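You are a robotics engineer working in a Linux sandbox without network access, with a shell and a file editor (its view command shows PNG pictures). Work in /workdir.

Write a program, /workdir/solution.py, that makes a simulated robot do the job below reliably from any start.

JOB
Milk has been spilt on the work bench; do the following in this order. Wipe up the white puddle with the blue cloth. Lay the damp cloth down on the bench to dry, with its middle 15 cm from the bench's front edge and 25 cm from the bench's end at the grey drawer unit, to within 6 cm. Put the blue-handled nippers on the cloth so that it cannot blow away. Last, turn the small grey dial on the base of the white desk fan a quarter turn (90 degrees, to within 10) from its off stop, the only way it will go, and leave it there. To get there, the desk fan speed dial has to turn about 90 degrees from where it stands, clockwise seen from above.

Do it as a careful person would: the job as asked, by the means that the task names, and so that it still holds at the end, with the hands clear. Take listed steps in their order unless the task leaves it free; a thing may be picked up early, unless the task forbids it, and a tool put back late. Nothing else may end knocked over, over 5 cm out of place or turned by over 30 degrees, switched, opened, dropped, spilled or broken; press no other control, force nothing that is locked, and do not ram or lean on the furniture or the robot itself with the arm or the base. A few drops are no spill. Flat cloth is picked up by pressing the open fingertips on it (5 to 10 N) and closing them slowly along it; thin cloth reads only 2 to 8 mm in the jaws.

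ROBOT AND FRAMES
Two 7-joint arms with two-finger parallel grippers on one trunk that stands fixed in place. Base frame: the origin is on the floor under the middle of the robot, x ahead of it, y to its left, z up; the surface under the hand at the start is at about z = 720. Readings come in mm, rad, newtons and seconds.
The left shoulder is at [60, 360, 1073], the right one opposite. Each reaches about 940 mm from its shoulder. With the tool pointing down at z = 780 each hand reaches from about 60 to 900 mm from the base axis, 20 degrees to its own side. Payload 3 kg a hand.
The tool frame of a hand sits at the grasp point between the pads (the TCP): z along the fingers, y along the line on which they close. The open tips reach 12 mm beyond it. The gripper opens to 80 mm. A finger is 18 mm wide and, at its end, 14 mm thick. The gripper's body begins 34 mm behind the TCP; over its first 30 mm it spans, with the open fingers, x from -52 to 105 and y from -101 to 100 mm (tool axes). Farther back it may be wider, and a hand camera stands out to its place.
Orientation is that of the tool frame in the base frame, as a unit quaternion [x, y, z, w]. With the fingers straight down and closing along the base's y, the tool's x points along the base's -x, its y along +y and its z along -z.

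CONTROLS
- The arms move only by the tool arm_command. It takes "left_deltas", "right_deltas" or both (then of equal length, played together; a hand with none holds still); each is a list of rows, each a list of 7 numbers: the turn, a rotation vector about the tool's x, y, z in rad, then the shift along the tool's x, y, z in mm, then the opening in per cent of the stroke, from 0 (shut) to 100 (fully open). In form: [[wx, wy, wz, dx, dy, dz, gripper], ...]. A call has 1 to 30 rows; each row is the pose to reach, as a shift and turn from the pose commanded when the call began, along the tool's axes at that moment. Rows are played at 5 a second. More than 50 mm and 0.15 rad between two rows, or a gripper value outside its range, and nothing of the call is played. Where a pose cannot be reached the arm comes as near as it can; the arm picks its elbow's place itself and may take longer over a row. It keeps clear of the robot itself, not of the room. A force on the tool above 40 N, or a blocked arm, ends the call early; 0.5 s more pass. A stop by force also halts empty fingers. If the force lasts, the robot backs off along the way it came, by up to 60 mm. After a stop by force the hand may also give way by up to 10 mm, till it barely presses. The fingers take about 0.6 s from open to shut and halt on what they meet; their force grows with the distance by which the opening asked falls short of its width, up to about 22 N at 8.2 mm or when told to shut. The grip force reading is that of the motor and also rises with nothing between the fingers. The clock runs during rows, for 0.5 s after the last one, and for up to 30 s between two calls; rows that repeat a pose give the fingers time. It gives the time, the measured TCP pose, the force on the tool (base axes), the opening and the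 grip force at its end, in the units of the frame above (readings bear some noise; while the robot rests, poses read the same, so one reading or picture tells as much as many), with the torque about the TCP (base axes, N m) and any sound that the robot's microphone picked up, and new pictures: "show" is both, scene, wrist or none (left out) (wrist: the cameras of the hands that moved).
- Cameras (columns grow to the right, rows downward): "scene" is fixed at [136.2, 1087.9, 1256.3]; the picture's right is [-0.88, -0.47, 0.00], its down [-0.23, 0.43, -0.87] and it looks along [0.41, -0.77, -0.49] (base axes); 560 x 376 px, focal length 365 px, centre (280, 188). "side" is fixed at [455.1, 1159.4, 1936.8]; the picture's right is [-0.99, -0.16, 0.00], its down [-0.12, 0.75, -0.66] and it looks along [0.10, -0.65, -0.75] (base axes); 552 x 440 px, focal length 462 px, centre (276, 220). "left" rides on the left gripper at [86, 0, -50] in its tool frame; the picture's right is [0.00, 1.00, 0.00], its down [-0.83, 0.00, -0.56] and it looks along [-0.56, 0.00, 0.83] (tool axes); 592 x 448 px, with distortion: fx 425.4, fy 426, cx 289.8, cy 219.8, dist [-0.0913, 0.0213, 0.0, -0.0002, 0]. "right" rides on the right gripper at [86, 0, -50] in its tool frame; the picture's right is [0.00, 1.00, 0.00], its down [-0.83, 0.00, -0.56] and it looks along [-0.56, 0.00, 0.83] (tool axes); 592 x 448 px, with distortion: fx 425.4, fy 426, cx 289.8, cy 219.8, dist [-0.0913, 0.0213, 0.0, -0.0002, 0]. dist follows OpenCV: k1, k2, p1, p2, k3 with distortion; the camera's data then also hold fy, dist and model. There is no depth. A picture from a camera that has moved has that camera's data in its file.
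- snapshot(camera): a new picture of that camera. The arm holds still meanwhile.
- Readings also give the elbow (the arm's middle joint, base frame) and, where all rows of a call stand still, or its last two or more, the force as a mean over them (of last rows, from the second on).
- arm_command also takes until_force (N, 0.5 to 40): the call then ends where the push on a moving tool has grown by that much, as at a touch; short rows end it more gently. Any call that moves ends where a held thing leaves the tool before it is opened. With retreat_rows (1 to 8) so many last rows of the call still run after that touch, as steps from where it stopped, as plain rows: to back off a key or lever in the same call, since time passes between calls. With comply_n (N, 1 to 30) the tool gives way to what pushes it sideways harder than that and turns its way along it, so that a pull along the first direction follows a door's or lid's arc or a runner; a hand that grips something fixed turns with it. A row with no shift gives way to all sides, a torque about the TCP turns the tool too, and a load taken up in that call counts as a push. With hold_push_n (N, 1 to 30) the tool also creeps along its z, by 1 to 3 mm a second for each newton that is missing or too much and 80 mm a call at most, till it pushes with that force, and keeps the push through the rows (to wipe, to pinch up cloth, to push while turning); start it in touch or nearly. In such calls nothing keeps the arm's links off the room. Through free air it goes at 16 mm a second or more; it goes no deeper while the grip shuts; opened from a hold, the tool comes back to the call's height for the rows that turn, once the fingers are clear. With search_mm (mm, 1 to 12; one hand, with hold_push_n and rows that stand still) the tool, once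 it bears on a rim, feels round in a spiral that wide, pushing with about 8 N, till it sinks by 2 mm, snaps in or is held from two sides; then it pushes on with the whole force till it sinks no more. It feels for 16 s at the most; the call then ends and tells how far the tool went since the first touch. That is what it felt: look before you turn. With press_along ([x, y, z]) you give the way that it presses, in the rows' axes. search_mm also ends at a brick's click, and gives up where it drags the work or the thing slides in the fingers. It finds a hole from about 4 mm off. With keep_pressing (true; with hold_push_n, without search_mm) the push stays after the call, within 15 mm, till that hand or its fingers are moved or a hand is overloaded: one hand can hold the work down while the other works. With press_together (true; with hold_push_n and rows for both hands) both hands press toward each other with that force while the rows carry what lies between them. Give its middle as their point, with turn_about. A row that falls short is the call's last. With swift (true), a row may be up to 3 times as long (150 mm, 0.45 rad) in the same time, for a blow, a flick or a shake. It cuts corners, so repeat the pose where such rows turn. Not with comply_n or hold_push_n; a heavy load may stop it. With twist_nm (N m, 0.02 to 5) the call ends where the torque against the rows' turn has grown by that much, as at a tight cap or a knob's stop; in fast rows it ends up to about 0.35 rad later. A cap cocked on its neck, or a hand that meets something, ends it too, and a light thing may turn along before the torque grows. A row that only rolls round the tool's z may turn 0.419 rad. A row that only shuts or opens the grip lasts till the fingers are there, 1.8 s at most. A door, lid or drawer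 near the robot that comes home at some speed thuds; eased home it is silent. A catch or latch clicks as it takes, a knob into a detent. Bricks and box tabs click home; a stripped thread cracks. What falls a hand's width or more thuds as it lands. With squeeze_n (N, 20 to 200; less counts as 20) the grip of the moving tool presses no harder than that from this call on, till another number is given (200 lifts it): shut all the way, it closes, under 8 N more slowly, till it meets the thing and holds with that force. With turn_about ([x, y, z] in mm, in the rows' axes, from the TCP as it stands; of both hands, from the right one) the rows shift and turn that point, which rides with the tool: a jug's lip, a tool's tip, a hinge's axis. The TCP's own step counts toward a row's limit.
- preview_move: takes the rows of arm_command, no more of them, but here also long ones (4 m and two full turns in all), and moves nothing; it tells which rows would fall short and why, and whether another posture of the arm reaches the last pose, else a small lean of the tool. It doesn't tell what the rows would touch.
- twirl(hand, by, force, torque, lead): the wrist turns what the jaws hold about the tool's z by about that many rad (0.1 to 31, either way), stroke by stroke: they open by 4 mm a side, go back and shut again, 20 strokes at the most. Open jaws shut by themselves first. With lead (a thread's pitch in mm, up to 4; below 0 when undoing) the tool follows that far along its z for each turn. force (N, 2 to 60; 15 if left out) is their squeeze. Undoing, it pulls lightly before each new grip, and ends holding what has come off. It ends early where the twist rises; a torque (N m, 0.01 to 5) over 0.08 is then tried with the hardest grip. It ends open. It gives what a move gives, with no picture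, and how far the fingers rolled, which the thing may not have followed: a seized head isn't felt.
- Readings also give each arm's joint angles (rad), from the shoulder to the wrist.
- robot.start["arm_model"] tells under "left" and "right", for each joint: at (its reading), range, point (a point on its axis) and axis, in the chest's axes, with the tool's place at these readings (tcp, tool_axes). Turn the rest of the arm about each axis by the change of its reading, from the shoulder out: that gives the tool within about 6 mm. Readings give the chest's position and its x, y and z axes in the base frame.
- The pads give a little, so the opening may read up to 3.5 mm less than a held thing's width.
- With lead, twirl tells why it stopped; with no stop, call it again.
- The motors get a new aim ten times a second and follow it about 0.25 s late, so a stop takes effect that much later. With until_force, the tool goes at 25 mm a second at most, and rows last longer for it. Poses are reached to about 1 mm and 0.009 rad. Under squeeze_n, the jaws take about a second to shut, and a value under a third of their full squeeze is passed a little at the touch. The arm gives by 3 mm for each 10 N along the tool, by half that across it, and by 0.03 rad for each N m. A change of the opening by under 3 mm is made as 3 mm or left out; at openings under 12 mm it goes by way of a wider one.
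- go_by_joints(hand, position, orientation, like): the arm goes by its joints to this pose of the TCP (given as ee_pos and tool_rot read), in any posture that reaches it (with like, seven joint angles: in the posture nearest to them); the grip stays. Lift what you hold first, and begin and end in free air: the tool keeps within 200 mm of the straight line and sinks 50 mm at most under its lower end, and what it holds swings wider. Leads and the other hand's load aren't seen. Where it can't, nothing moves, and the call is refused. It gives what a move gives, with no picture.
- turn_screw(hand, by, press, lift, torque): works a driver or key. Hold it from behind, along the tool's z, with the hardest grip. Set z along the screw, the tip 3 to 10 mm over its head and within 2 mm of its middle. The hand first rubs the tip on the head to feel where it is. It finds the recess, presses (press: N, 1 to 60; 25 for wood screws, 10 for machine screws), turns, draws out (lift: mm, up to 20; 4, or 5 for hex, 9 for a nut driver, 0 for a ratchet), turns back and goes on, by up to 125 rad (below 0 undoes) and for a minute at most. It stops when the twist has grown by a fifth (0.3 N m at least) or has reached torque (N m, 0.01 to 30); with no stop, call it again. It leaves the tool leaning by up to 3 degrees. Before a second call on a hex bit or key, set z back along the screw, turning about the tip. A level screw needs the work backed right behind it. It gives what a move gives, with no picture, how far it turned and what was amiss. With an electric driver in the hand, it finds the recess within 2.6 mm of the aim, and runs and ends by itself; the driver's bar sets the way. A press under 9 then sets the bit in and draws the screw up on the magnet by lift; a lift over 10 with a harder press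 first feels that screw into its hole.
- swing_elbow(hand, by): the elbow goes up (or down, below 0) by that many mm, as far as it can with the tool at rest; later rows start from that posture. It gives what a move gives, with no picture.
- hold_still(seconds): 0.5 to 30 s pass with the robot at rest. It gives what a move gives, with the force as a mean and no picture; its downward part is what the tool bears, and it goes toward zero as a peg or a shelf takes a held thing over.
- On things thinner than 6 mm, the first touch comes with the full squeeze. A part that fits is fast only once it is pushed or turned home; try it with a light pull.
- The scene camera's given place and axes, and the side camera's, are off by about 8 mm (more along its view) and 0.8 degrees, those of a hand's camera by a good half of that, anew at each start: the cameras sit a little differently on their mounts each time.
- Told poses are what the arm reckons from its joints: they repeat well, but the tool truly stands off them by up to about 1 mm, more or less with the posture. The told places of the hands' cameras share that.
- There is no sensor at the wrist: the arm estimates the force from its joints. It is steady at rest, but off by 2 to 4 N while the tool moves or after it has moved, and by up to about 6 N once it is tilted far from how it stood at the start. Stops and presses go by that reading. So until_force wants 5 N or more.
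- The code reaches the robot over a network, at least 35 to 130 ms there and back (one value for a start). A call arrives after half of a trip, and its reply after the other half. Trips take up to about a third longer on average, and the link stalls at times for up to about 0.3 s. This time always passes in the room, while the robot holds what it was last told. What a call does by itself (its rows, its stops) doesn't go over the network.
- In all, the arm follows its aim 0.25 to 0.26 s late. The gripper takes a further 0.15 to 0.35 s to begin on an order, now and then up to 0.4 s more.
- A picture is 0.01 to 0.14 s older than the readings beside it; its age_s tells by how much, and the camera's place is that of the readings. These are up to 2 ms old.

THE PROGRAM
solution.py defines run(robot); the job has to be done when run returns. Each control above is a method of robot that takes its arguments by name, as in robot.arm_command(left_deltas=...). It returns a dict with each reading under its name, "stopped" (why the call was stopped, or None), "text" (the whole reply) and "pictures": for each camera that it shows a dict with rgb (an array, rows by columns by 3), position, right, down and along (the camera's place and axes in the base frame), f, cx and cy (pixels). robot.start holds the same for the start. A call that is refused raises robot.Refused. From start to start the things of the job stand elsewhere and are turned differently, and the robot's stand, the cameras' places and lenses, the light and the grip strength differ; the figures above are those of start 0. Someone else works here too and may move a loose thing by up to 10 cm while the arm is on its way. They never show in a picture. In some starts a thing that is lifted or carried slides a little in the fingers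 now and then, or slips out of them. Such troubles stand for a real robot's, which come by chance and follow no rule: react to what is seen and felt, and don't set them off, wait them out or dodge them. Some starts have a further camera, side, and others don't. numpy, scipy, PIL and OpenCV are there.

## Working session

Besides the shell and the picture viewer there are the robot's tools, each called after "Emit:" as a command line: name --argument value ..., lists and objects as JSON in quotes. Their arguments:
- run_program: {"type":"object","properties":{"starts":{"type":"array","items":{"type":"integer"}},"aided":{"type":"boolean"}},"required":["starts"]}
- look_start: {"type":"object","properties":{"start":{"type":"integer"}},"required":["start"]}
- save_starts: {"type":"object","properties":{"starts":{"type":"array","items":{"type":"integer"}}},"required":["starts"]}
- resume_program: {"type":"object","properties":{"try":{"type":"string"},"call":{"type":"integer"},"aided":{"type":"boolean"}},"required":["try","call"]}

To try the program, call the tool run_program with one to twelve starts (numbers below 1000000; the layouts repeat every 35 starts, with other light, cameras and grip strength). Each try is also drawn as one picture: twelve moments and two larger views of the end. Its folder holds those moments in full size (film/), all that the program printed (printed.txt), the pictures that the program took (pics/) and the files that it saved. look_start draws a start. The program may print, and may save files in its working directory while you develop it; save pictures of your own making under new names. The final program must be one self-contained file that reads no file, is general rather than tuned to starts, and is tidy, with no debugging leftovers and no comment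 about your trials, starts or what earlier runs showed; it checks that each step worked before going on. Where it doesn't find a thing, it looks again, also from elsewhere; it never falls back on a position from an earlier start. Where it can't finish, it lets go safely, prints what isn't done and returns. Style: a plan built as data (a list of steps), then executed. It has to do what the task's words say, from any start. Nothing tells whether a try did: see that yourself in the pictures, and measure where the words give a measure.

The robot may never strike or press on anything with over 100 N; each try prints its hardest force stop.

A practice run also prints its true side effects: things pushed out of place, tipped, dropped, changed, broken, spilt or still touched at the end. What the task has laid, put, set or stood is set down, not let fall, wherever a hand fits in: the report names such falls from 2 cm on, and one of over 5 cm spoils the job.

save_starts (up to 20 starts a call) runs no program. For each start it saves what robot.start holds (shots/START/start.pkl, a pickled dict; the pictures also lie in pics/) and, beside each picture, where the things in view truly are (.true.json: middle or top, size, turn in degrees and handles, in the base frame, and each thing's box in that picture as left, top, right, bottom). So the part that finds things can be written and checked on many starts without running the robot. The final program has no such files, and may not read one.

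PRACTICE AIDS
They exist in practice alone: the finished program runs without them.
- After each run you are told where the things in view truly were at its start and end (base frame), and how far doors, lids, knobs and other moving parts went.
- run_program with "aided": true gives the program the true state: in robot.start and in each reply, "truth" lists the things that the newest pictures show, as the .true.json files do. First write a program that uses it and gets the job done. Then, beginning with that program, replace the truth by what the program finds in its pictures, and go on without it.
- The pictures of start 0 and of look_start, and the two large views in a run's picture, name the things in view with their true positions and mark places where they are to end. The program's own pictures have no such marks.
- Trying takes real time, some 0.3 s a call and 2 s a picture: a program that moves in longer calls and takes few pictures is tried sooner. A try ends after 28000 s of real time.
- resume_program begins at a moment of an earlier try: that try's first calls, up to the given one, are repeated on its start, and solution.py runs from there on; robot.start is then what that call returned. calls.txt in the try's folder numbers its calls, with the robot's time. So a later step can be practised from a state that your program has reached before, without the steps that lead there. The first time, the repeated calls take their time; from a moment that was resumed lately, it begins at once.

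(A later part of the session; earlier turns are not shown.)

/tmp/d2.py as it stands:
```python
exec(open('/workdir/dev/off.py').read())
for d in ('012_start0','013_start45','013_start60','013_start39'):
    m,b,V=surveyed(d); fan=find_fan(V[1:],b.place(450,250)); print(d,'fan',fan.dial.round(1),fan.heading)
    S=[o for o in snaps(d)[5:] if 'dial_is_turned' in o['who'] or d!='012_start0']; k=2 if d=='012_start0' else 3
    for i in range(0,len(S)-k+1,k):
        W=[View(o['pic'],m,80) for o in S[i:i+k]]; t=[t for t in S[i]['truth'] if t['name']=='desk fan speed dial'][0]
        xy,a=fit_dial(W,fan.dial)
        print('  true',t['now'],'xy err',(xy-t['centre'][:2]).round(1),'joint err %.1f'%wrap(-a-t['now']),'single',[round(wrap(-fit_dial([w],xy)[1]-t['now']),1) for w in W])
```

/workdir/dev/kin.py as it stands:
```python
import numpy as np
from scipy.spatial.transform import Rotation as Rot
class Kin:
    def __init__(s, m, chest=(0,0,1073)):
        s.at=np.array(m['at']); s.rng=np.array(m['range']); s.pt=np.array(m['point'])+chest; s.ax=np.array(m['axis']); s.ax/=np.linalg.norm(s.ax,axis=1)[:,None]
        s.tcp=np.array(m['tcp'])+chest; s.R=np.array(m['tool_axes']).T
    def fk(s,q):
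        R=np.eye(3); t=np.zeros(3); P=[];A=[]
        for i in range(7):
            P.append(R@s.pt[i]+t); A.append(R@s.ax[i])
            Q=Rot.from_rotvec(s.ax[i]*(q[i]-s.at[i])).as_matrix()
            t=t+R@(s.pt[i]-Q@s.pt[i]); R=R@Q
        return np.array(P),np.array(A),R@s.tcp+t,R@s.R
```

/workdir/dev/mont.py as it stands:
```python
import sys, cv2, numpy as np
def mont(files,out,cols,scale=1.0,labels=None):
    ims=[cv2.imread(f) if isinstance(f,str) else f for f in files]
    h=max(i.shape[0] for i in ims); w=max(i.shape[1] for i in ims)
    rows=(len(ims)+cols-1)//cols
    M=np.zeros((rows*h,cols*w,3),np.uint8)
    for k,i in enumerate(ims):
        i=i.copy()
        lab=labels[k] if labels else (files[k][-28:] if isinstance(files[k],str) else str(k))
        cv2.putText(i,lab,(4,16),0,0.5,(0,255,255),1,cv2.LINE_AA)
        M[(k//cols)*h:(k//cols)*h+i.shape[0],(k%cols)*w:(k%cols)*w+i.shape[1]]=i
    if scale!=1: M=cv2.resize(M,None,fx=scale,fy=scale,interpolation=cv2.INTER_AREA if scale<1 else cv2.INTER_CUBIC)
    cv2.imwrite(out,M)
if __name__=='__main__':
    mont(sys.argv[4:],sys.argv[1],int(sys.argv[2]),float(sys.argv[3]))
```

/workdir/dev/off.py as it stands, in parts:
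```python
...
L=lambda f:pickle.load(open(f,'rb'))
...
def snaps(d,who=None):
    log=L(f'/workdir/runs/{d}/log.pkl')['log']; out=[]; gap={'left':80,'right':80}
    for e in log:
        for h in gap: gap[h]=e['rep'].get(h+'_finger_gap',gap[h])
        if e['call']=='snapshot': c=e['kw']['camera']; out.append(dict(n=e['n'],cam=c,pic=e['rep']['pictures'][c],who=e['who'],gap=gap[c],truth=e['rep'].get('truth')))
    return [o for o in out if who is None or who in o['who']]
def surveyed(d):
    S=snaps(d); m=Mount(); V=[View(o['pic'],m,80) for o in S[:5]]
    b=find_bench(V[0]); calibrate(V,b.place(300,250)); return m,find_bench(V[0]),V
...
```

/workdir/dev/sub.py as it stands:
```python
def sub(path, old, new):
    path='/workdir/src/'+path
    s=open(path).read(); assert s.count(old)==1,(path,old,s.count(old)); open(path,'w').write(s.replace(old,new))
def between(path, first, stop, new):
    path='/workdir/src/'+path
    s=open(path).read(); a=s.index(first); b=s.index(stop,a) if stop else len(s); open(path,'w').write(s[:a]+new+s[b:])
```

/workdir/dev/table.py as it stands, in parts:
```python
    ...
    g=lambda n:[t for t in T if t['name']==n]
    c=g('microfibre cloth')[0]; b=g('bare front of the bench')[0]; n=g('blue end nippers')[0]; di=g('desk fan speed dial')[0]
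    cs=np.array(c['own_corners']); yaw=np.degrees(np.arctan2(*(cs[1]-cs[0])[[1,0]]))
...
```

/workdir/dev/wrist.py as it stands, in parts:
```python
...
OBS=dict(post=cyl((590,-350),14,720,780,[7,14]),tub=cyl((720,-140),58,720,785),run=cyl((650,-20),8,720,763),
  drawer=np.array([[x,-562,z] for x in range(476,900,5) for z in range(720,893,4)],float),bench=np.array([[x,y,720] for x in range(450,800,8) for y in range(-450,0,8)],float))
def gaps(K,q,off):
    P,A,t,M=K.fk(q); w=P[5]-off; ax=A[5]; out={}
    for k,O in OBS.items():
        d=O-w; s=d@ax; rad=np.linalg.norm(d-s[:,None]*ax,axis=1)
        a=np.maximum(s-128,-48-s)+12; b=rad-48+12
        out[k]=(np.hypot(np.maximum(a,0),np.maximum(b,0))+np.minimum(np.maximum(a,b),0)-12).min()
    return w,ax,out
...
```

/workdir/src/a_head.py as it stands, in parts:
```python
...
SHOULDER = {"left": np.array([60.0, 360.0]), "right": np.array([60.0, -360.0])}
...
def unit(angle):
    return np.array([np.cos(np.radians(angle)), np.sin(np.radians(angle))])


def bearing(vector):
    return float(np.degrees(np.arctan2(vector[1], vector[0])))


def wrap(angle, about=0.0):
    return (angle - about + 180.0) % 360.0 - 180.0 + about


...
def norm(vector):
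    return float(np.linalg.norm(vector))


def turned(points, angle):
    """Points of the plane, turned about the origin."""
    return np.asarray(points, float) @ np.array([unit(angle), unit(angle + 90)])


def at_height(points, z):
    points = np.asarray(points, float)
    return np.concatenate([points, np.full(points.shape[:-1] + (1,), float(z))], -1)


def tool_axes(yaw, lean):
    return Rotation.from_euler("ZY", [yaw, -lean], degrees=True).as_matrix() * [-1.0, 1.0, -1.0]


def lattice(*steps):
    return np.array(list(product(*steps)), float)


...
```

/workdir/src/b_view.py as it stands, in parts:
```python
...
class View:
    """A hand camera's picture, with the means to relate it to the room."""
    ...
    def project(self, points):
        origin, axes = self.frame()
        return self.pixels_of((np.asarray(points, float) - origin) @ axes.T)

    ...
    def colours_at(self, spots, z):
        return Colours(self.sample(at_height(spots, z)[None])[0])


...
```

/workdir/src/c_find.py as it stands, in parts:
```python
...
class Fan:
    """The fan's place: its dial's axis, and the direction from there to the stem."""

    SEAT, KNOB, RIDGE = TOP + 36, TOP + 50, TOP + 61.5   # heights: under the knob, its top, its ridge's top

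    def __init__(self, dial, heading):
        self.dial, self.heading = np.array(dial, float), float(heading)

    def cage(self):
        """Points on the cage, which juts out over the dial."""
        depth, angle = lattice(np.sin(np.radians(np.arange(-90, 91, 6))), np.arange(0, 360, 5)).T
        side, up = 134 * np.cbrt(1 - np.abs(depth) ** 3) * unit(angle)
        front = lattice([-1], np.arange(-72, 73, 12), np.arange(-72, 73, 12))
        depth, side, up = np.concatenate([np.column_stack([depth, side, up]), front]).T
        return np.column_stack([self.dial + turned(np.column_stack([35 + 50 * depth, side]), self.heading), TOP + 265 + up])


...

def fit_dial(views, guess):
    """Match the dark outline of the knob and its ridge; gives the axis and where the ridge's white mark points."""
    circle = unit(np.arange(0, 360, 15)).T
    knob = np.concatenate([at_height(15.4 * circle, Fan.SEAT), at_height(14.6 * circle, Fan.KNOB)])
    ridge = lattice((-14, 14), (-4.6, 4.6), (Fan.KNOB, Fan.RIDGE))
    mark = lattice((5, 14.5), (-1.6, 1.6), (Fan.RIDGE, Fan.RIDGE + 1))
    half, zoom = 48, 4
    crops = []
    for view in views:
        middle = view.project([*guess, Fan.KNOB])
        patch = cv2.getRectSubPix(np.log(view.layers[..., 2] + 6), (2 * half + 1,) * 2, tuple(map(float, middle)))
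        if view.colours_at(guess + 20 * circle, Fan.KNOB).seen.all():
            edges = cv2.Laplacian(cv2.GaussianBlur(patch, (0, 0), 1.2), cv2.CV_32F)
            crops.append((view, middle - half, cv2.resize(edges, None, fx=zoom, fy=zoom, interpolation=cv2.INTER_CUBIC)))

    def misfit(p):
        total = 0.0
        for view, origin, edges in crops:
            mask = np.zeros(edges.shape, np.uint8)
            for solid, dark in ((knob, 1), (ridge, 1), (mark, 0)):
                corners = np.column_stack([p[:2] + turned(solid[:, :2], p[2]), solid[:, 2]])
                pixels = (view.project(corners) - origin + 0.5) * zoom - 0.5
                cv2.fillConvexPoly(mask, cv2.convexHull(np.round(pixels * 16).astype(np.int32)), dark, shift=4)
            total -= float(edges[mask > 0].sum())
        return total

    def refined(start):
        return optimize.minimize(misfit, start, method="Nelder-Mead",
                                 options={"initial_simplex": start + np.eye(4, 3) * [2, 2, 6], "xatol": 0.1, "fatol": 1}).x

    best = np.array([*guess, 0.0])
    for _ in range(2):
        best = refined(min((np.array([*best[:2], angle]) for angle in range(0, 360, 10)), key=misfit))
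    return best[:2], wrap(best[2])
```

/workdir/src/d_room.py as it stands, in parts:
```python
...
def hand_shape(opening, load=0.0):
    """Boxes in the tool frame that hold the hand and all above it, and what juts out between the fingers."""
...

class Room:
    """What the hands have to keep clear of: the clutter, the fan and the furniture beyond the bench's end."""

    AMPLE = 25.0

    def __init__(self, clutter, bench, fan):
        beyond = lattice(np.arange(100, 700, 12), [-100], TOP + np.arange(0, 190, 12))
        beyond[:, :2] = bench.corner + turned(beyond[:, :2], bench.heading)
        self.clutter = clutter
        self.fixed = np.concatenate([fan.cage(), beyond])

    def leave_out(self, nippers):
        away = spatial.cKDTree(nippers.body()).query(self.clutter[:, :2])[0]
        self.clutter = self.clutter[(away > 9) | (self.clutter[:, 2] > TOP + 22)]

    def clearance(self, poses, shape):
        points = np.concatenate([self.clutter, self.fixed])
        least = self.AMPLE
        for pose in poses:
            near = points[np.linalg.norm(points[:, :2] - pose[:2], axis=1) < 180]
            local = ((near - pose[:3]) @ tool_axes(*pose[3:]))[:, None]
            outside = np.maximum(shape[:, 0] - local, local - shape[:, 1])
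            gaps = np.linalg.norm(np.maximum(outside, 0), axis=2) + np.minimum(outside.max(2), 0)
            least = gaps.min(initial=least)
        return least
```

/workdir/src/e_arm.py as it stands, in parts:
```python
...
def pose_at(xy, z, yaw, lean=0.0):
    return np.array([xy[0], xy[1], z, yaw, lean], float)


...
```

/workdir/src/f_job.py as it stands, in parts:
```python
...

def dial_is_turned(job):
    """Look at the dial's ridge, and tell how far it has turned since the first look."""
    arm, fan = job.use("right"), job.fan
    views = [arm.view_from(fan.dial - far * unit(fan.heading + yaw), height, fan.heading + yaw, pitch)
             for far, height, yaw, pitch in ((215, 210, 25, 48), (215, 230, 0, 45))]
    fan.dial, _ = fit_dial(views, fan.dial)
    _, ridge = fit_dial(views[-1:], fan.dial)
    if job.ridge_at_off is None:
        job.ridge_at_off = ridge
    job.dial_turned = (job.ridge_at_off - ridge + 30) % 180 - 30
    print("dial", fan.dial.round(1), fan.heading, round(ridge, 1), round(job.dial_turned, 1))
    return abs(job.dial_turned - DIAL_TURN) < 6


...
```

View /workdir/view/d.png

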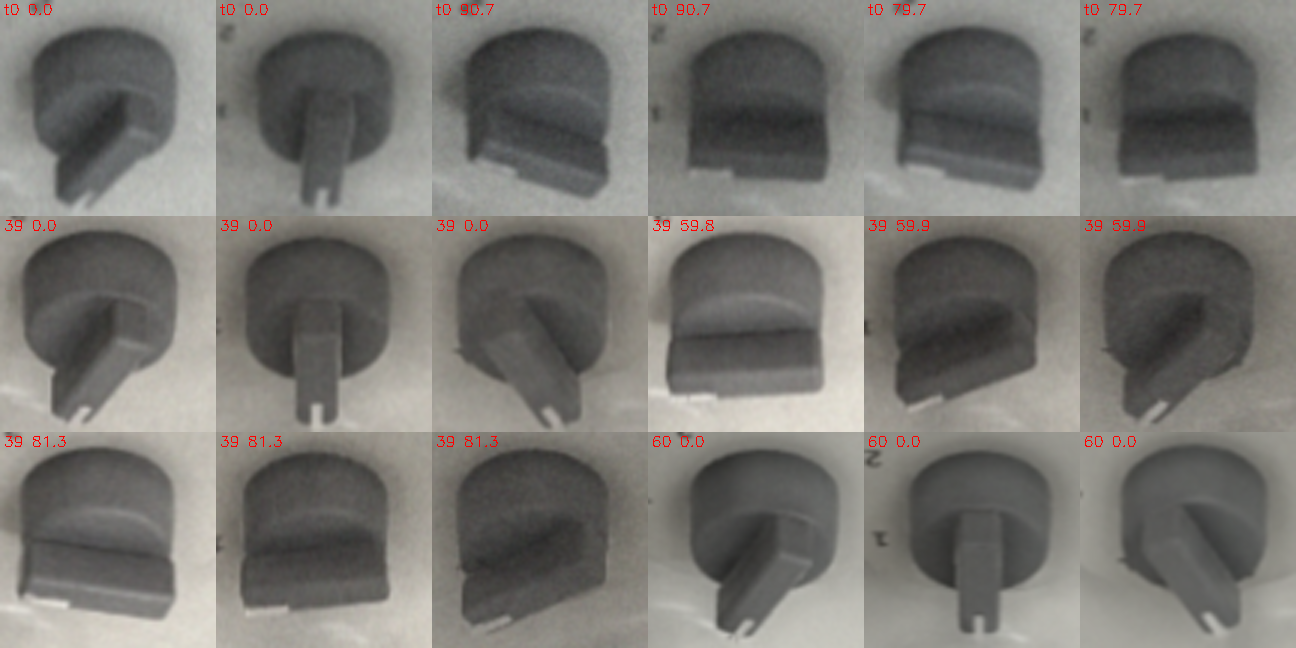

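```bash
cd /workdir && cat > /tmp/e.py <<'E'
exec(open('/workdir/dev/sub.py').read())
between('c_find.py','def fit_dial','XXXX' and None,'''def fit_dial(views, guess):
    """Match a drawing of the knob, its ridge and the ridge's mark; gives the axis and the ridge's direction."""
    circle = unit(np.arange(0, 360, 15)).T
    top = at_height(14.6 * circle, Fan.KNOB)
    parts = [np.concatenate([at_height(15.4 * circle, Fan.SEAT), top]), top,
             lattice((-14, 14), (-4.2, 4.2), (Fan.KNOB, Fan.RIDGE)), lattice((-14, 14), (-4.2, 4.2), [Fan.RIDGE]),
             lattice((5, 14), (-1, 1), (Fan.RIDGE, Fan.RIDGE + 1))]
    size, zoom = 81, 4

    def edges(image):
        return cv2.Laplacian(cv2.GaussianBlur(image, (0, 0), 1.4), cv2.CV_32F).ravel()

    crops = []
    for view in views:
        if view.colours_at(guess + 20 * circle, Fan.KNOB).seen.all():
            middle = view.project([*guess, Fan.KNOB])
            crop = cv2.getRectSubPix(view.layers[..., 2].copy(), (size, size), tuple(map(float, middle)))
            crops.append((view, middle - size // 2, edges(crop / crop.mean())))

    def misfit(p):
        total = 0.0
        for view, origin, seen in crops:
            drawing = np.zeros((size * zoom, size * zoom), np.uint8)
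            for label, part in enumerate(parts, 1):
                corners = view.project(np.column_stack([p[:2] + turned(part[:, :2], p[2]), part[:, 2]]))
                outline = np.round(((corners - origin + 0.5) * zoom - 0.5) * 16).astype(np.int32)
                cv2.fillConvexPoly(drawing, cv2.convexHull(outline), label, shift=4)
            faces = np.column_stack([edges(cv2.resize((drawing == label).astype(np.float32), (size, size),
                                                      interpolation=cv2.INTER_AREA))
                                     for label in range(1, len(parts) + 1)])
            total += norm(seen - faces @ np.linalg.lstsq(faces, seen, rcond=None)[0]) ** 2
        return total

    best = np.array([*guess, 0.0])
    for _ in range(2):
        start = min((np.array([*best[:2], angle]) for angle in range(0, 360, 10)), key=misfit)
        best = optimize.minimize(misfit, start, method="Nelder-Mead",
                                 options={"initial_simplex": start + np.eye(4, 3) * [2, 2, 6], "xatol": 0.2}).x
    return best[:2], wrap(best[2])
''')
E
cp src/c_find.py /tmp/c_find_old.py; python3 /tmp/e.py && time python3 /tmp/d2.py
```

```text
012_start0 fan [ 837.  -300.8] 5.0
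  true 0.0 xy err [2.2 0.5] joint err 0.2 single [np.float64(-1.6), np.float64(0.6)]
  true 90.7 xy err [1.8 0.6] joint err -175.1 single [np.float64(0.3), np.float64(-171.7)]
  true 79.7 xy err [1.7 0.3] joint err 3.5 single [np.float64(2.5), np.float64(-169.7)]
013_start45 fan [ 786.2 -149.8] 2.0
  true 0.0 xy err [0.3 0.8] joint err -0.7 single [np.float64(-1.9), np.float64(0.2), np.float64(0.5)]
013_start60 fan [ 785.2 -449.4] 4.0
  true 0.0 xy err [-0.8  1.4] joint err -0.2 single [np.float64(-1.4), np.float64(0.8), np.float64(1.6)]
013_start39 fan [ 836.6 -251.6] 4.0
  true 0.0 xy err [ 0.3 -1.6] joint err -0.2 single [np.float64(-0.8), np.float64(0.8), np.float64(1.2)]
  true 59.8 xy err [ 0.  -1.9] joint err -2.1 single [np.float64(-0.1), np.float64(1.8), np.float64(-5.1)]
  true 81.3 xy err [-1.4  6.4] joint err -8.7 single [np.float64(-5.2), np.float64(-6.8), np.float64(-10.4)]
real	0m22.355s
user	0m21.523s
sys	0m1.163s
```

```bash
cd /workdir && cat > /tmp/d4.py <<'E'
exec(open('/workdir/dev/off.py').read())
D=[]
for d in ('012_start0','013_start45','013_start60','013_start39'):
    m,b,V=surveyed(d)
    S=[o for o in snaps(d)[5:] if 'dial_is_turned' in o['who'] or d!='012_start0']; k=2 if d=='012_start0' else 3
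    for i in range(0,len(S)-k+1,k):
        t=[t for t in S[i]['truth'] if t['name']=='desk fan speed dial'][0]
        D.append((d,[View(o['pic'],m,80) for o in S[i:i+k]],t))
size,zoom=81,4
circle = unit(np.arange(0, 360, 15)).T
def edges(image): return cv2.Laplacian(cv2.GaussianBlur(image, (0, 0), 1.4), cv2.CV_32F).ravel()
def parts(g):
    r0,r1,seat,knob,ridge,hl,hw,m0,m1,mw,mh=g
    top=at_height(r1*circle,knob)
    return [np.concatenate([at_height(r0*circle,seat),top]),top,lattice((-hl,hl),(-hw,hw),(knob,ridge)),lattice((-hl,hl),(-hw,hw),[ridge]),lattice((m0,m1),(-mw,mw),(ridge,ridge+mh))]
def prep(view,guess):
    middle=view.project([*guess,Fan.KNOB]); c=cv2.getRectSubPix(view.layers[...,2].copy(),(size,size),tuple(map(float,middle)))
    return view,middle-size//2,edges(c/c.mean())
def res(c,p,P):
    view,origin,seen=c
    dr=np.zeros((size*zoom,)*2,np.uint8)
    for l,part in enumerate(P,1):
        co=view.project(np.column_stack([p[:2]+turned(part[:,:2],p[2]),part[:,2]]))
        cv2.fillConvexPoly(dr,cv2.convexHull(np.round(((co-origin+0.5)*zoom-0.5)*16).astype(np.int32)),l,shift=4)
    F=np.column_stack([edges(cv2.resize((dr==l).astype(np.float32),(size,size),interpolation=cv2.INTER_AREA)) for l in range(1,6)])
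    k=np.linalg.lstsq(F,seen,rcond=None)[0]
    return norm(seen-F@k)**2/norm(seen)**2,k
g=np.array([15.4,14.6,756,770,781.5,14,4.2,5,14,1,1.])
C=[(prep(v,t['centre'][:2]),np.array([*t['centre'][:2],-t['now']])) for d,W,t in D for v in W]
def nm(f,x,s): return optimize.minimize(f,x,method='Nelder-Mead',options=dict(initial_simplex=x+np.vstack([np.zeros(len(x)),np.diag(s)]),xatol=0.05,fatol=1e-4)).x
for it in range(3):
    P=parts(g)
    for c,p in C: p[:2]=nm(lambda x:res(c,np.r_[x,p[2]],P)[0],p[:2],[1.5,1.5])
    for j in range(len(g)):
        if j==3: continue
        cand=g[j]+np.arange(-3,4)*(0.5 if it==0 else 0.2)
        g[j]=min(cand,key=lambda x:sum(res(c,p,parts(np.r_[g[:j],x,g[j+1:]]))[0] for c,p in C))
    print(g.round(1),np.mean([res(c,p,parts(g))[0] for c,p in C]))
for c,p in C: r,k=res(c,p,parts(g)); print(round(p[2]),round(r,2),k.round(2))
E
time python3 /tmp/d4.py
```

```text
[1.540e+01 1.510e+01 7.560e+02 7.700e+02 7.815e+02 1.450e+01 4.200e+00
 6.500e+00 1.450e+01 1.000e+00 5.000e-01] 0.4950284630318751
[1.560e+01 1.510e+01 7.562e+02 7.700e+02 7.815e+02 1.450e+01 4.000e+00
 7.100e+00 1.470e+01 1.000e+00 5.000e-01] 0.44866474504517356
[1.560e+01 1.510e+01 7.562e+02 7.700e+02 7.815e+02 1.450e+01 4.000e+00
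 7.700e+00 1.470e+01 1.000e+00 5.000e-01] 0.44428279937113513
0 0.41 [-0.3  -0.28 -0.33 -0.24 -0.2 ]
0 0.39 [-0.22 -0.28 -0.22 -0.23  0.13]
-91 0.4 [-0.29 -0.27 -0.34 -0.24 -0.4 ]
-91 0.51 [-0.2  -0.2  -0.29 -0.23 -0.39]
-80 0.4 [-0.29 -0.25 -0.33 -0.23 -0.4 ]
-80 0.52 [-0.21 -0.2  -0.29 -0.25 -0.39]
0 0.4 [-0.34 -0.33 -0.36 -0.25 -0.11]
0 0.39 [-0.26 -0.32 -0.27 -0.25  0.23]
0 0.49 [-0.25 -0.28 -0.22 -0.21 -0.03]
0 0.39 [-0.3  -0.34 -0.37 -0.33 -0.23]
0 0.38 [-0.26 -0.32 -0.25 -0.28  0.11]
0 0.42 [-0.24 -0.27 -0.21 -0.2   0.12]
0 0.32 [-0.36 -0.35 -0.39 -0.29 -0.17]
0 0.85 [-0.01  0.04  0.01  0.09 -0.36]
0 0.42 [-0.22 -0.27 -0.23 -0.21  0.12]
-60 0.34 [-0.33 -0.3  -0.39 -0.3  -0.5 ]
-60 0.5 [-0.25 -0.22 -0.3  -0.28 -0.51]
-60 0.56 [-0.25 -0.25 -0.26 -0.22 -0.2 ]
-81 0.35 [-0.34 -0.31 -0.41 -0.28 -0.48]
-81 0.42 [-0.24 -0.23 -0.33 -0.31 -0.53]
-81 0.47 [-0.24 -0.2  -0.25 -0.19 -0.36]
real	0m15.294s
user	0m14.700s
sys	0m0.937s
```

```bash
cd /workdir && python3 - <<'E'
s=open('/tmp/d4.py').read()
s=s.replace("lattice((m0,m1),(-mw,mw),(ridge,ridge+mh))","lattice((m0,m1),(-mw,mw),[ridge+mh])").replace("g=np.array([15.4,14.6,756,770,781.5,14,4.2,5,14,1,1.])","g=np.array([15.6,15.1,756,770,781.5,14.5,4.0,5,13,1,3.5])").replace("print(g.round(1)","print(g.round(1).tolist()")
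open('/tmp/d4.py','w').write(s)
E
python3 /tmp/d4.py
```

```text
[15.6, 15.1, 756.0, 770.0, 781.0, 14.5, 4.0, 5.0, 14.0, 1.5, 3.0] 0.43289201855972115
[15.8, 14.9, 756.0, 770.0, 781.0, 14.5, 4.0, 5.2, 14.6, 1.3, 2.8] 0.3584516829006036
[15.8, 14.9, 756.0, 770.0, 781.0, 14.5, 4.0, 5.2, 14.6, 1.3, 2.6] 0.34937775439452945
0 0.37 [-0.3  -0.28 -0.34 -0.27 -0.  ]
0 0.38 [-0.22 -0.29 -0.23 -0.24  0.13]
-91 0.34 [-0.3  -0.28 -0.37 -0.29 -0.01]
-91 0.42 [-0.22 -0.24 -0.32 -0.3   0.04]
-80 0.34 [-0.29 -0.26 -0.36 -0.29  0.01]
-80 0.44 [-0.22 -0.24 -0.32 -0.3   0.04]
0 0.31 [-0.34 -0.33 -0.37 -0.27  0.14]
0 0.35 [-0.26 -0.33 -0.27 -0.26  0.23]
0 0.44 [-0.25 -0.28 -0.22 -0.22  0.08]
0 0.34 [-0.3  -0.35 -0.38 -0.36 -0.03]
0 0.35 [-0.25 -0.34 -0.26 -0.28  0.13]
0 0.35 [-0.25 -0.28 -0.23 -0.22  0.19]
0 0.26 [-0.36 -0.35 -0.4  -0.32  0.04]
0 0.33 [-0.26 -0.35 -0.3  -0.3   0.26]
0 0.36 [-0.24 -0.28 -0.26 -0.24  0.13]
-60 0.3 [-0.33 -0.29 -0.42 -0.34  0.08]
-60 0.35 [-0.27 -0.26 -0.36 -0.36  0.11]
-60 0.35 [-0.26 -0.27 -0.3  -0.27  0.16]
-81 0.27 [-0.35 -0.32 -0.45 -0.34  0.06]
-81 0.33 [-0.26 -0.27 -0.37 -0.37  0.09]
-81 0.34 [-0.26 -0.24 -0.29 -0.25  0.09]
```

```bash
cd /workdir && cat > /tmp/e.py <<'E'
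exec(open('/workdir/dev/sub.py').read())
between('c_find.py','def fit_dial',None,'''def fit_dial(views, guess):
    """Match a drawing of the knob, its ridge and the ridge's white mark; gives the axis and where the mark points."""
    circle = unit(np.arange(0, 360, 15)).T
    parts = [(np.concatenate([at_height(15.8 * circle, Fan.SEAT), at_height(14.9 * circle, Fan.KNOB)]), 90),
             (lattice((-14.5, 14.5), (-4, 4), (Fan.KNOB, Fan.RIDGE)), 70),
             (lattice((-14.5, 14.5), (-4, 4), [Fan.RIDGE]), 85),
             (lattice((5.2, 14.6), (-1.3, 1.3), [Fan.RIDGE + 2.6]), 230)]
    size, zoom = 81, 4

    def edges(image):
        image = cv2.Laplacian(cv2.GaussianBlur(image.astype(np.float32), (0, 0), 1.4), cv2.CV_32F).ravel()
        return image / (norm(image) + 1e-6)

    crops = []
    for view in views:
        if view.colours_at(guess + 20 * circle, Fan.KNOB).seen.all():
            middle = view.project([*guess, Fan.KNOB])
            crop = cv2.getRectSubPix(view.layers[..., 2].copy(), (size, size), tuple(map(float, middle)))
            crops.append((view, middle - size // 2, edges(crop)))

    def misfit(p):
        total = 0.0
        for view, origin, seen in crops:
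            drawing = np.full((size * zoom, size * zoom), 200, np.uint8)
            for part, shade in parts:
                corners = view.project(np.column_stack([p[:2] + turned(part[:, :2], p[2]), part[:, 2]]))
                outline = np.round(((corners - origin + 0.5) * zoom - 0.5) * 16).astype(np.int32)
                cv2.fillConvexPoly(drawing, cv2.convexHull(outline), shade, shift=4)
            total -= seen @ edges(cv2.resize(drawing, (size, size), interpolation=cv2.INTER_AREA))
        return total

    def refined(start):
        return optimize.minimize(misfit, start, method="Nelder-Mead",
                                 options={"initial_simplex": start + np.eye(4, 3) * [2, 2, 6], "xatol": 0.2})

    rough = min(lattice(*(guess[:, None] + np.arange(-9, 10, 3)), (0, 90)), key=misfit)
    best = min((refined(rough + [0, 0, angle]) for angle in range(0, 360, 30)), key=lambda fit: fit.fun)
    return best.x[:2], wrap(best.x[2])
''')
sub('c_find.py','TOP + 61.5','TOP + 61')
E
python3 /tmp/e.py && sed -i 's/round(wrap(-fit_dial(\[w\],xy)\[1\]-t\[.now.\]),1)/float(round(wrap(-fit_dial([w],xy)[1]-t["now"]),1))/' /tmp/d2.py && time python3 /tmp/d2.py
```

```text
012_start0 fan [ 837.2 -300.9] 5.0
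  true 0.0 xy err [2.4 0.5] joint err -0.4 single [-0.3, -0.2]
  true 90.7 xy err [2.8 0.8] joint err 0.4 single [0.1, 0.5]
  true 79.7 xy err [2.6 0.5] joint err -1.1 single [0.5, -0.8]
013_start45 fan [ 786.4 -149.9] 2.0
  true 0.0 xy err [0.7 0.9] joint err -0.0 single [-0.6, 0.1, -0.3]
013_start60 fan [ 785.5 -449.5] 4.0
  true 0.0 xy err [-0.6  1.5] joint err -0.3 single [-0.6, 0.4, 0.2]
013_start39 fan [ 836.7 -251.6] 4.0
  true 0.0 xy err [ 0.4 -1.7] joint err -0.3 single [-0.2, 0.5, -0.2]
  true 59.8 xy err [ 0.4 -1.8] joint err -0.1 single [-1.5, -1.4, -3.0]
  true 81.3 xy err [ 0.6 -2. ] joint err -1.0 single [-0.5, -0.9, -1.7]
real	0m29.949s
user	0m29.443s
sys	0m0.919s
```

```bash
cd /workdir && cat > /tmp/e.py <<'E'
exec(open('/workdir/dev/sub.py').read())
sub('d_room.py','''class Room:
''','''class Linkage:
    """An arm's joints, for working out beforehand where a move will take its wrist."""

    def __init__(self, start, name):
        model, chest = start["arm_model"][name], np.array(start["chest axes"])
        self.angles, self.limits = np.array(model["at"]), np.array(model["range"])
        self.points = np.array([*model["point"], model["tcp"]]) @ chest + start["chest position"]
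        self.axes = np.array([*model["axis"], *model["tool_axes"]]) @ chest

    def placed(self, joints):
        """The seven joints' points and axes, each followed by the tool's."""
        points, axes = self.points.copy(), self.axes.copy()
        turns = Rotation.from_rotvec(axes[:7] * (joints - self.angles)[:, None]).as_matrix()
        for k in reversed(range(7)):
            points[k + 1:] = points[k] + (points[k + 1:] - points[k]) @ turns[k].T
            axes[k + 1:] = axes[k + 1:] @ turns[k].T
        return points, axes

    def moved(self, joints, pose, moving=7, rounds=3):
        """The joints after the least motion that brings the tool to a pose; only the first so many take part."""
        for _ in range(rounds):
            points, axes = self.placed(joints)
            error = np.r_[(pose[:3] - points[7]) / 1000, Rotation.from_matrix(tool_axes(*pose[3:]) @ axes[7:]).as_rotvec()]
            rates = np.vstack([np.cross(axes[:7], points[7] - points[:7]).T / 1000, axes[:7].T]) * (np.arange(7) < moving)
            joints = joints + rates.T @ np.linalg.solve(rates @ rates.T + 1e-5 * np.eye(6), error)
        return joints

    def rehearse(self, joints, path, obstacles):
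        """The least room on a path between the wrist and the obstacles, and between a joint and its stop."""
        gap = slack = np.inf
        for pose in path:
            joints = self.moved(joints, pose)
            points, axes = self.placed(joints)
            along = np.abs((obstacles - points[5]) @ axes[5] - 40) - 88
            across = np.linalg.norm(np.cross(obstacles - points[5], axes[5]), axis=1) - 48
            gap = min(gap, np.hypot(np.maximum(along, 0), np.maximum(across, 0)).min())
            slack = min(slack, (joints - self.limits[:, 0]).min(), (self.limits[:, 1] - joints).min())
        return gap, slack


class Room:
''')
E
python3 /tmp/e.py; cat > /tmp/p.py <<'E'
exec(open('/workdir/dev/off.py').read())
import wrist
from kin import Kin
wrist.OBS['cage']=Fan([835,-300],0).cage()
st=L('/workdir/runs/013_start45/log.pkl')['start']; LK=Linkage(st,'right'); K=Kin(st['arm_model']['right'])
TRUE=np.concatenate([v for k,v in wrist.OBS.items()])
def route(fan,mid,width,lean,WAY):
    def at(yaw,back=4.,up=0.,l=None): return pose_at(fan-back*unit(yaw),773+up,yaw,l or lean)
    return [at(mid,*w) for w in WAY]+[at(mid),at(mid+width/2),at(mid-width/2)]
WAY=[(170,150,20),(110,60,28),(55,14,40),(4,4,None)]
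if __name__=='__main__':
  for off in ([0,0],[0,150],[-50,150],[-50,0],[-50,-150],[0,-150]):
    off=np.array([*off,0.]); print('shift',off); fan=np.array([835,-300])+off[:2]; T=TRUE+off
    room=Room.__new__(Room); room.clutter=np.zeros((0,3)); room.fixed=T[T[:,2]>722]
    for width,lean in ((30,46),(22.5,46),(22.5,44)):
        res=[]
        for mid in (-8,0,7,14,21):
            R=route(fan,mid,width,lean,WAY); path=between(R,25,6); hand=room.clearance(path,hand_shape(56))
            for j7 in np.arange(-1.2,0.9,0.2):
                q=LK.moved(np.array([np.radians(bearing(R[0][:2]-SHOULDER['right'])),0.5,0,2.1,0,0.2,j7]),R[0],6,12)
                if norm(LK.placed(q)[0][7]-R[0][:3])>1: continue
                g,s=LK.rehearse(q,path,T[::3]); res.append((min(g,300*s),mid,j7,g,s,hand))
        print('  ',width,lean,' | '.join('m%d j%.1f g%.0f s%.2f h%.0f'%max(r for r in res if r[1]==m)[1:] for m in (-8,0,7,14,21)))
E
time python3 /tmp/p.py
```

```text
shift [0. 0. 0.]
   30 46 m-8 j-0.2 g23 s0.20 h11 | m0 j-0.2 g36 s0.23 h13 | m7 j-0.4 g48 s0.21 h11 | m14 j-0.6 g51 s0.14 h10 | m21 j-0.6 g41 s0.23 h7
   22.5 46 m-8 j-0.4 g31 s0.38 h12 | m0 j-0.2 g42 s0.23 h13 | m7 j-0.4 g55 s0.20 h12 | m14 j-0.6 g54 s0.16 h11 | m21 j-0.6 g41 s0.25 h9
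   22.5 44 m-8 j-0.4 g37 s0.37 h10 | m0 j-0.2 g47 s0.26 h11 | m7 j-0.4 g59 s0.25 h10 | m14 j-0.6 g54 s0.26 h8 | m21 j-0.6 g47 s0.30 h6
shift [  0. 150.   0.]
   30 46 m-8 j0.6 g17 s0.34 h11 | m0 j0.8 g29 s0.32 h13 | m7 j0.8 g41 s0.26 h11 | m14 j-0.4 g55 s0.31 h10 | m21 j-0.6 g39 s0.32 h7
   22.5 46 m-8 j0.6 g21 s0.37 h12 | m0 j0.8 g30 s0.33 h13 | m7 j-0.6 g47 s0.14 h12 | m14 j-0.4 g66 s0.31 h11 | m21 j-0.6 g40 s0.32 h9
   22.5 44 m-8 j0.6 g31 s0.41 h10 | m0 j0.4 g32 s0.37 h11 | m7 j-0.4 g45 s0.39 h10 | m14 j-0.4 g66 s0.34 h8 | m21 j-0.6 g42 s0.39 h6
shift [-50. 150.   0.]
   30 46 m-8 j0.6 g20 s0.22 h11 | m0 j0.4 g22 s0.18 h13 | m7 j-0.4 g29 s0.15 h11 | m14 j0.8 g42 s0.28 h10 | m21 j0.6 g43 s0.39 h7
   22.5 46 m-8 j0.6 g25 s0.25 h12 | m0 j-0.4 g35 s0.24 h13 | m7 j-0.2 g45 s0.12 h12 | m14 j0.8 g45 s0.31 h11 | m21 j0.6 g45 s0.44 h9
   22.5 44 m-8 j0.6 g33 s0.29 h10 | m0 j-0.4 g40 s0.24 h11 | m7 j-0.2 g58 s0.16 h10 | m14 j0.8 g51 s0.37 h8 | m21 j-0.4 g47 s0.19 h6
shift [-50.   0.   0.]
   30 46 m-8 j-0.4 g29 s0.13 h11 | m0 j0.8 g44 s0.10 h13 | m7 j0.6 g42 s0.20 h11 | m14 j0.4 g37 s0.36 h10 | m21 j-0.6 g31 s0.09 h7
   22.5 46 m-8 j-0.0 g32 s0.10 h12 | m0 j0.8 g45 s0.12 h13 | m7 j0.6 g47 s0.22 h12 | m14 j0.4 g43 s0.39 h11 | m21 j0.2 g35 s0.26 h9
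   22.5 44 m-8 j-0.2 g39 s0.14 h10 | m0 j0.8 g46 s0.18 h11 | m7 j0.6 g49 s0.28 h10 | m14 j0.4 g44 s0.41 h8 | m21 j-0.6 g40 s0.16 h6
shift [ -50. -150.    0.]
   30 46 m-8 j0.8 g25 s0.27 h11 | m0 j0.4 g39 s0.22 h13 | m7 j0.2 g41 s0.22 h11 | m14 j-0.6 g30 s0.14 h10 | m21 j-0.8 g46 s0.19 h7
   22.5 46 m-8 j0.8 g26 s0.30 h12 | m0 j0.4 g40 s0.24 h13 | m7 j0.2 g42 s0.27 h12 | m14 j-0.8 g67 s0.13 h11 | m21 j-0.8 g46 s0.23 h9
   22.5 44 m-8 j0.6 g49 s0.13 h10 | m0 j0.4 g41 s0.29 h11 | m7 j-0.6 g59 s0.14 h10 | m14 j-0.8 g66 s0.18 h8 | m21 j-0.8 g52 s0.27 h6
shift [   0. -150.    0.]
   30 46 m-8 j0.6 g34 s0.21 h11 | m0 j-0.4 g38 s0.24 h13 | m7 j-0.6 g48 s0.22 h11 | m14 j-0.8 g56 s0.24 h10 | m21 j-0.8 g59 s0.31 h7
   22.5 46 m-8 j0.6 g38 s0.21 h12 | m0 j-0.4 g43 s0.24 h13 | m7 j-0.6 g55 s0.23 h12 | m14 j-0.8 g57 s0.27 h11 | m21 j-0.8 g59 s0.34 h9
   22.5 44 m-8 j-0.2 g38 s0.28 h10 | m0 j-0.4 g49 s0.29 h11 | m7 j-0.6 g59 s0.29 h10 | m14 j-0.8 g55 s0.33 h8 | m21 j-0.8 g63 s0.39 h6
real	0m19.218s
user	0m19.064s
sys	0m0.240s
```

```bash
cd /workdir && cat > /tmp/p2.py <<'E'
exec(open('/tmp/p.py').read().split("if __name__")[0])
for off in ([0,0],[-50,150],[-50,-150]):
    off=np.array([*off,0.]); print('shift',off); fan=np.array([835,-300])+off[:2]; T=TRUE+off
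    for mid in (7,):
        R=route(fan,mid,30,46,WAY); path=between(R,25,6)
        for j7 in np.arange(-1.0,0.9,0.2):
            q=LK.moved(np.array([np.radians(bearing(R[0][:2]-SHOULDER['right'])),0.5,0,2.1,0,0.2,j7]),R[0],6,12)
            g,s=LK.rehearse(q,path,T); q0=q; G=[]
            for p in path:
                q=LK.moved(q,p); G.append(min(wrist.gaps(K,q,off)[2].values()))
                if np.allclose(p,R[4]): qw=q
            print('%.1f'%j7,q0.round(1),qw.round(1),'g%.0f %.0f s%.2f'%(g,min(G),s),'elbow',LK.placed(qw)[0][3].round(),'err %.1f'%norm(LK.placed(q)[0][7]-p[:3]))
E
python3 /tmp/p2.py
```

```text
shift [0. 0. 0.]
-1.0 [ -58.9  -51.1 -105.5    9.5  159.8  -66.9   -1. ] [ -58.6  -52.4 -105.2    7.9  159.7  -68.2   -0.8] g44 47 s-157.00 elbow [ 258. -153.  915.] err 0.0
-0.8 [ 1.2  0.6 -1.1  2.2  1.1  0.6 -0.8] [ 0.7  1.2 -0.7  1.4  2.1  0.3 -1.5] g25 30 s0.50 elbow [ 342. -205. 1128.] err 0.0
-0.6 [ 0.9  0.4 -0.8  2.2  0.8  0.4 -0.6] [ 0.3  1.1 -0.2  1.3  2.1  0.  -1.9] g0 -4 s0.35 elbow [ 367. -279. 1151.] err 0.0
-0.4 [ 0.6  0.3 -0.5  2.2  0.5  0.3 -0.4] [-0.1  1.1  0.4  1.5  0.7 -0.4 -0.9] g48 48 s0.21 elbow [ 378. -373. 1147.] err 0.0
-0.2 [ 0.2  0.3 -0.1  2.2  0.2  0.3 -0.2] [-0.   1.1  0.2  1.6  0.2 -0.3 -0.4] g22 25 s0.24 elbow [ 376. -358. 1156.] err 0.0
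-0.0 [-0.1  0.3  0.2  2.3 -0.1  0.3 -0. ] [ 0.   1.1  0.   1.6 -0.2 -0.3  0.1] g23 27 s0.24 elbow [ 375. -347. 1158.] err 0.0
0.2 [-0.5  0.3  0.5  2.2 -0.4  0.3  0.2] [ 0.1  1.1 -0.2  1.6 -0.5 -0.3  0.5] g0 -6 s0.23 elbow [ 376. -335. 1154.] err 0.0
0.4 [-0.7  0.4  0.8  2.2 -0.7  0.3  0.4] [ 0.3  1.2 -0.6  1.4 -1.  -0.4  1.3] g0 -1 s0.02 elbow [ 376. -301. 1129.] err 0.0
0.6 [-1.   0.6  1.   2.2 -1.   0.5  0.6] [-0.4  1.2  0.5  1.3 -2.1  0.1  1.5] g0 -7 s0.18 elbow [ 367. -457. 1129.] err 0.0
0.8 [13.1 -4.3 -4.1  3.2  1.1  2.3  0.8] [ 12.2  -4.5  -2.    5.6 -11.1   0.4   6.7] g15 15 s-9.41 elbow [ 331. -539. 1039.] err 0.0
shift [-50. 150.   0.]
-1.0 [-65.4  11.  -23.3   3.4 -35.2 -36.7  -1. ] [-28.4  -2.2  -7.2  -5.1   0.3 -20.   -2.5] g0 -16 s-50.04 elbow [ 353. -331.  930.] err 0.0
-0.8 [  78.8 -105.8 -120.9    2.6   75.6 -125.1   -0.8] [ 149.7 -118.2 -124.9   70.3   36.4 -165.1   94. ] g0 -17 s-215.24 elbow [ 265. -607. 1133.] err 891.9
-0.6 [ 1.9  0.3 -1.2  2.2  1.   0.2 -0.6] [ 0.9  1.2 -0.7  1.4  2.2  0.1 -1.4] g35 40 s0.36 elbow [ 289. -133. 1124.] err 72.9
-0.4 [ 1.5  0.5 -1.1  2.2  0.9  0.4 -0.4] [ 0.9  1.2 -0.6  1.4  2.2  0.1 -1.5] g28 33 s0.15 elbow [ 300. -147. 1134.] err 0.0
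-0.2 [ 1.3  0.4 -0.9  2.3  0.6  0.3 -0.2] [ 0.2  1.1  0.3  1.6  0.8 -0.5 -0.8] g34 39 s0.08 elbow [ 362. -268. 1157.] err 1.6
-0.0 [ 1.   0.3 -0.7  2.3  0.3  0.3 -0. ] [ 0.4  1.  -0.   1.7  0.5 -0.4 -0.3] g21 24 s0.18 elbow [ 349. -240. 1167.] err 0.0
0.2 [ 0.8  0.3 -0.4  2.3  0.1  0.3  0.2] [ 0.5  1.  -0.2  1.7  0.2 -0.4  0.1] g23 26 s0.19 elbow [ 342. -224. 1168.] err 0.0
0.4 [ 0.4  0.2 -0.1  2.3 -0.2  0.3  0.4] [ 0.6  1.1 -0.4  1.7 -0.2 -0.4  0.6] g0 -5 s0.16 elbow [ 335. -209. 1164.] err 0.0
0.6 [-0.1  0.3  0.4  2.3 -0.5  0.3  0.6] [ 0.8  1.2 -0.8  1.6 -0.8 -0.4  1.4] g10 13 s-0.03 elbow [ 326. -182. 1139.] err 0.0
0.8 [-0.5  0.3  0.8  2.3 -0.8  0.4  0.8] [ 0.   1.   0.3  1.5 -2.2  0.2  2. ] g20 25 s0.02 elbow [ 369. -339. 1178.] err 0.0
shift [ -50. -150.    0.]
-1.0 [ 0.7  0.3 -0.9  2.3  0.9  0.4 -1. ] [ 0.3  1.  -0.4  1.6  2.2  0.4 -2. ] g0 -6 s0.43 elbow [ 358. -307. 1195.] err 0.0
-0.8 [ 0.2  0.2 -0.4  2.4  0.6  0.3 -0.8] [-0.2  0.9  0.1  1.5  2.2  0.1 -2.4] g0 -8 s0.09 elbow [ 358. -399. 1200.] err 0.0
-0.6 [-0.3  0.2  0.1  2.4  0.3  0.3 -0.6] [-0.6  1.1  0.6  1.8  0.3 -0.4 -0.9] g48 49 s0.07 elbow [ 338. -504. 1165.] err 0.0
-0.4 [-0.8  0.2  0.6  2.4  0.   0.2 -0.4] [-0.5  1.   0.4  1.8 -0.2 -0.4 -0.4] g21 25 s0.12 elbow [ 345. -483. 1175.] err 0.0
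-0.2 [-1.   0.3  0.8  2.4 -0.2  0.3 -0.2] [-0.4  1.   0.2  1.8 -0.5 -0.4  0. ] g20 24 s0.12 elbow [ 351. -467. 1177.] err 0.0
-0.0 [-1.2  0.4  1.   2.4 -0.5  0.3 -0. ] [-0.3  1.  -0.   1.7 -0.7 -0.4  0.4] g0 -9 s0.13 elbow [ 359. -444. 1175.] err 0.0
0.2 [-1.4  0.5  1.1  2.3 -0.8  0.4  0.2] [-0.7  1.1  0.6  1.4 -2.4 -0.   1.7] g37 41 s0.22 elbow [ 328. -531. 1146.] err 0.0
0.4 [-1.5  0.7  1.3  2.3 -1.1  0.6  0.4] [-1.   1.3  0.9  1.6 -2.2  0.2  1.1] g0 -9 s0.08 elbow [ 290. -590. 1104.] err 0.0
0.6 [ 41.4  10.3 -92.5   2.9   3.8  23.5   0.6] [   5.9   20.5 -102.5  -19.2   30.4   24.6  -34.8] g5 7 s-104.85 elbow [ 324. -552. 1088.] err 0.0
0.8 [ -90.7  -21.  -100.9   16.3   28.1  -24.8    0.8] [ -78.2   -2.2 -105.9    1.3   25.   -20.1   -3.9] g15 18 s-103.16 elbow [ 344. -334.  913.] err 0.0
```

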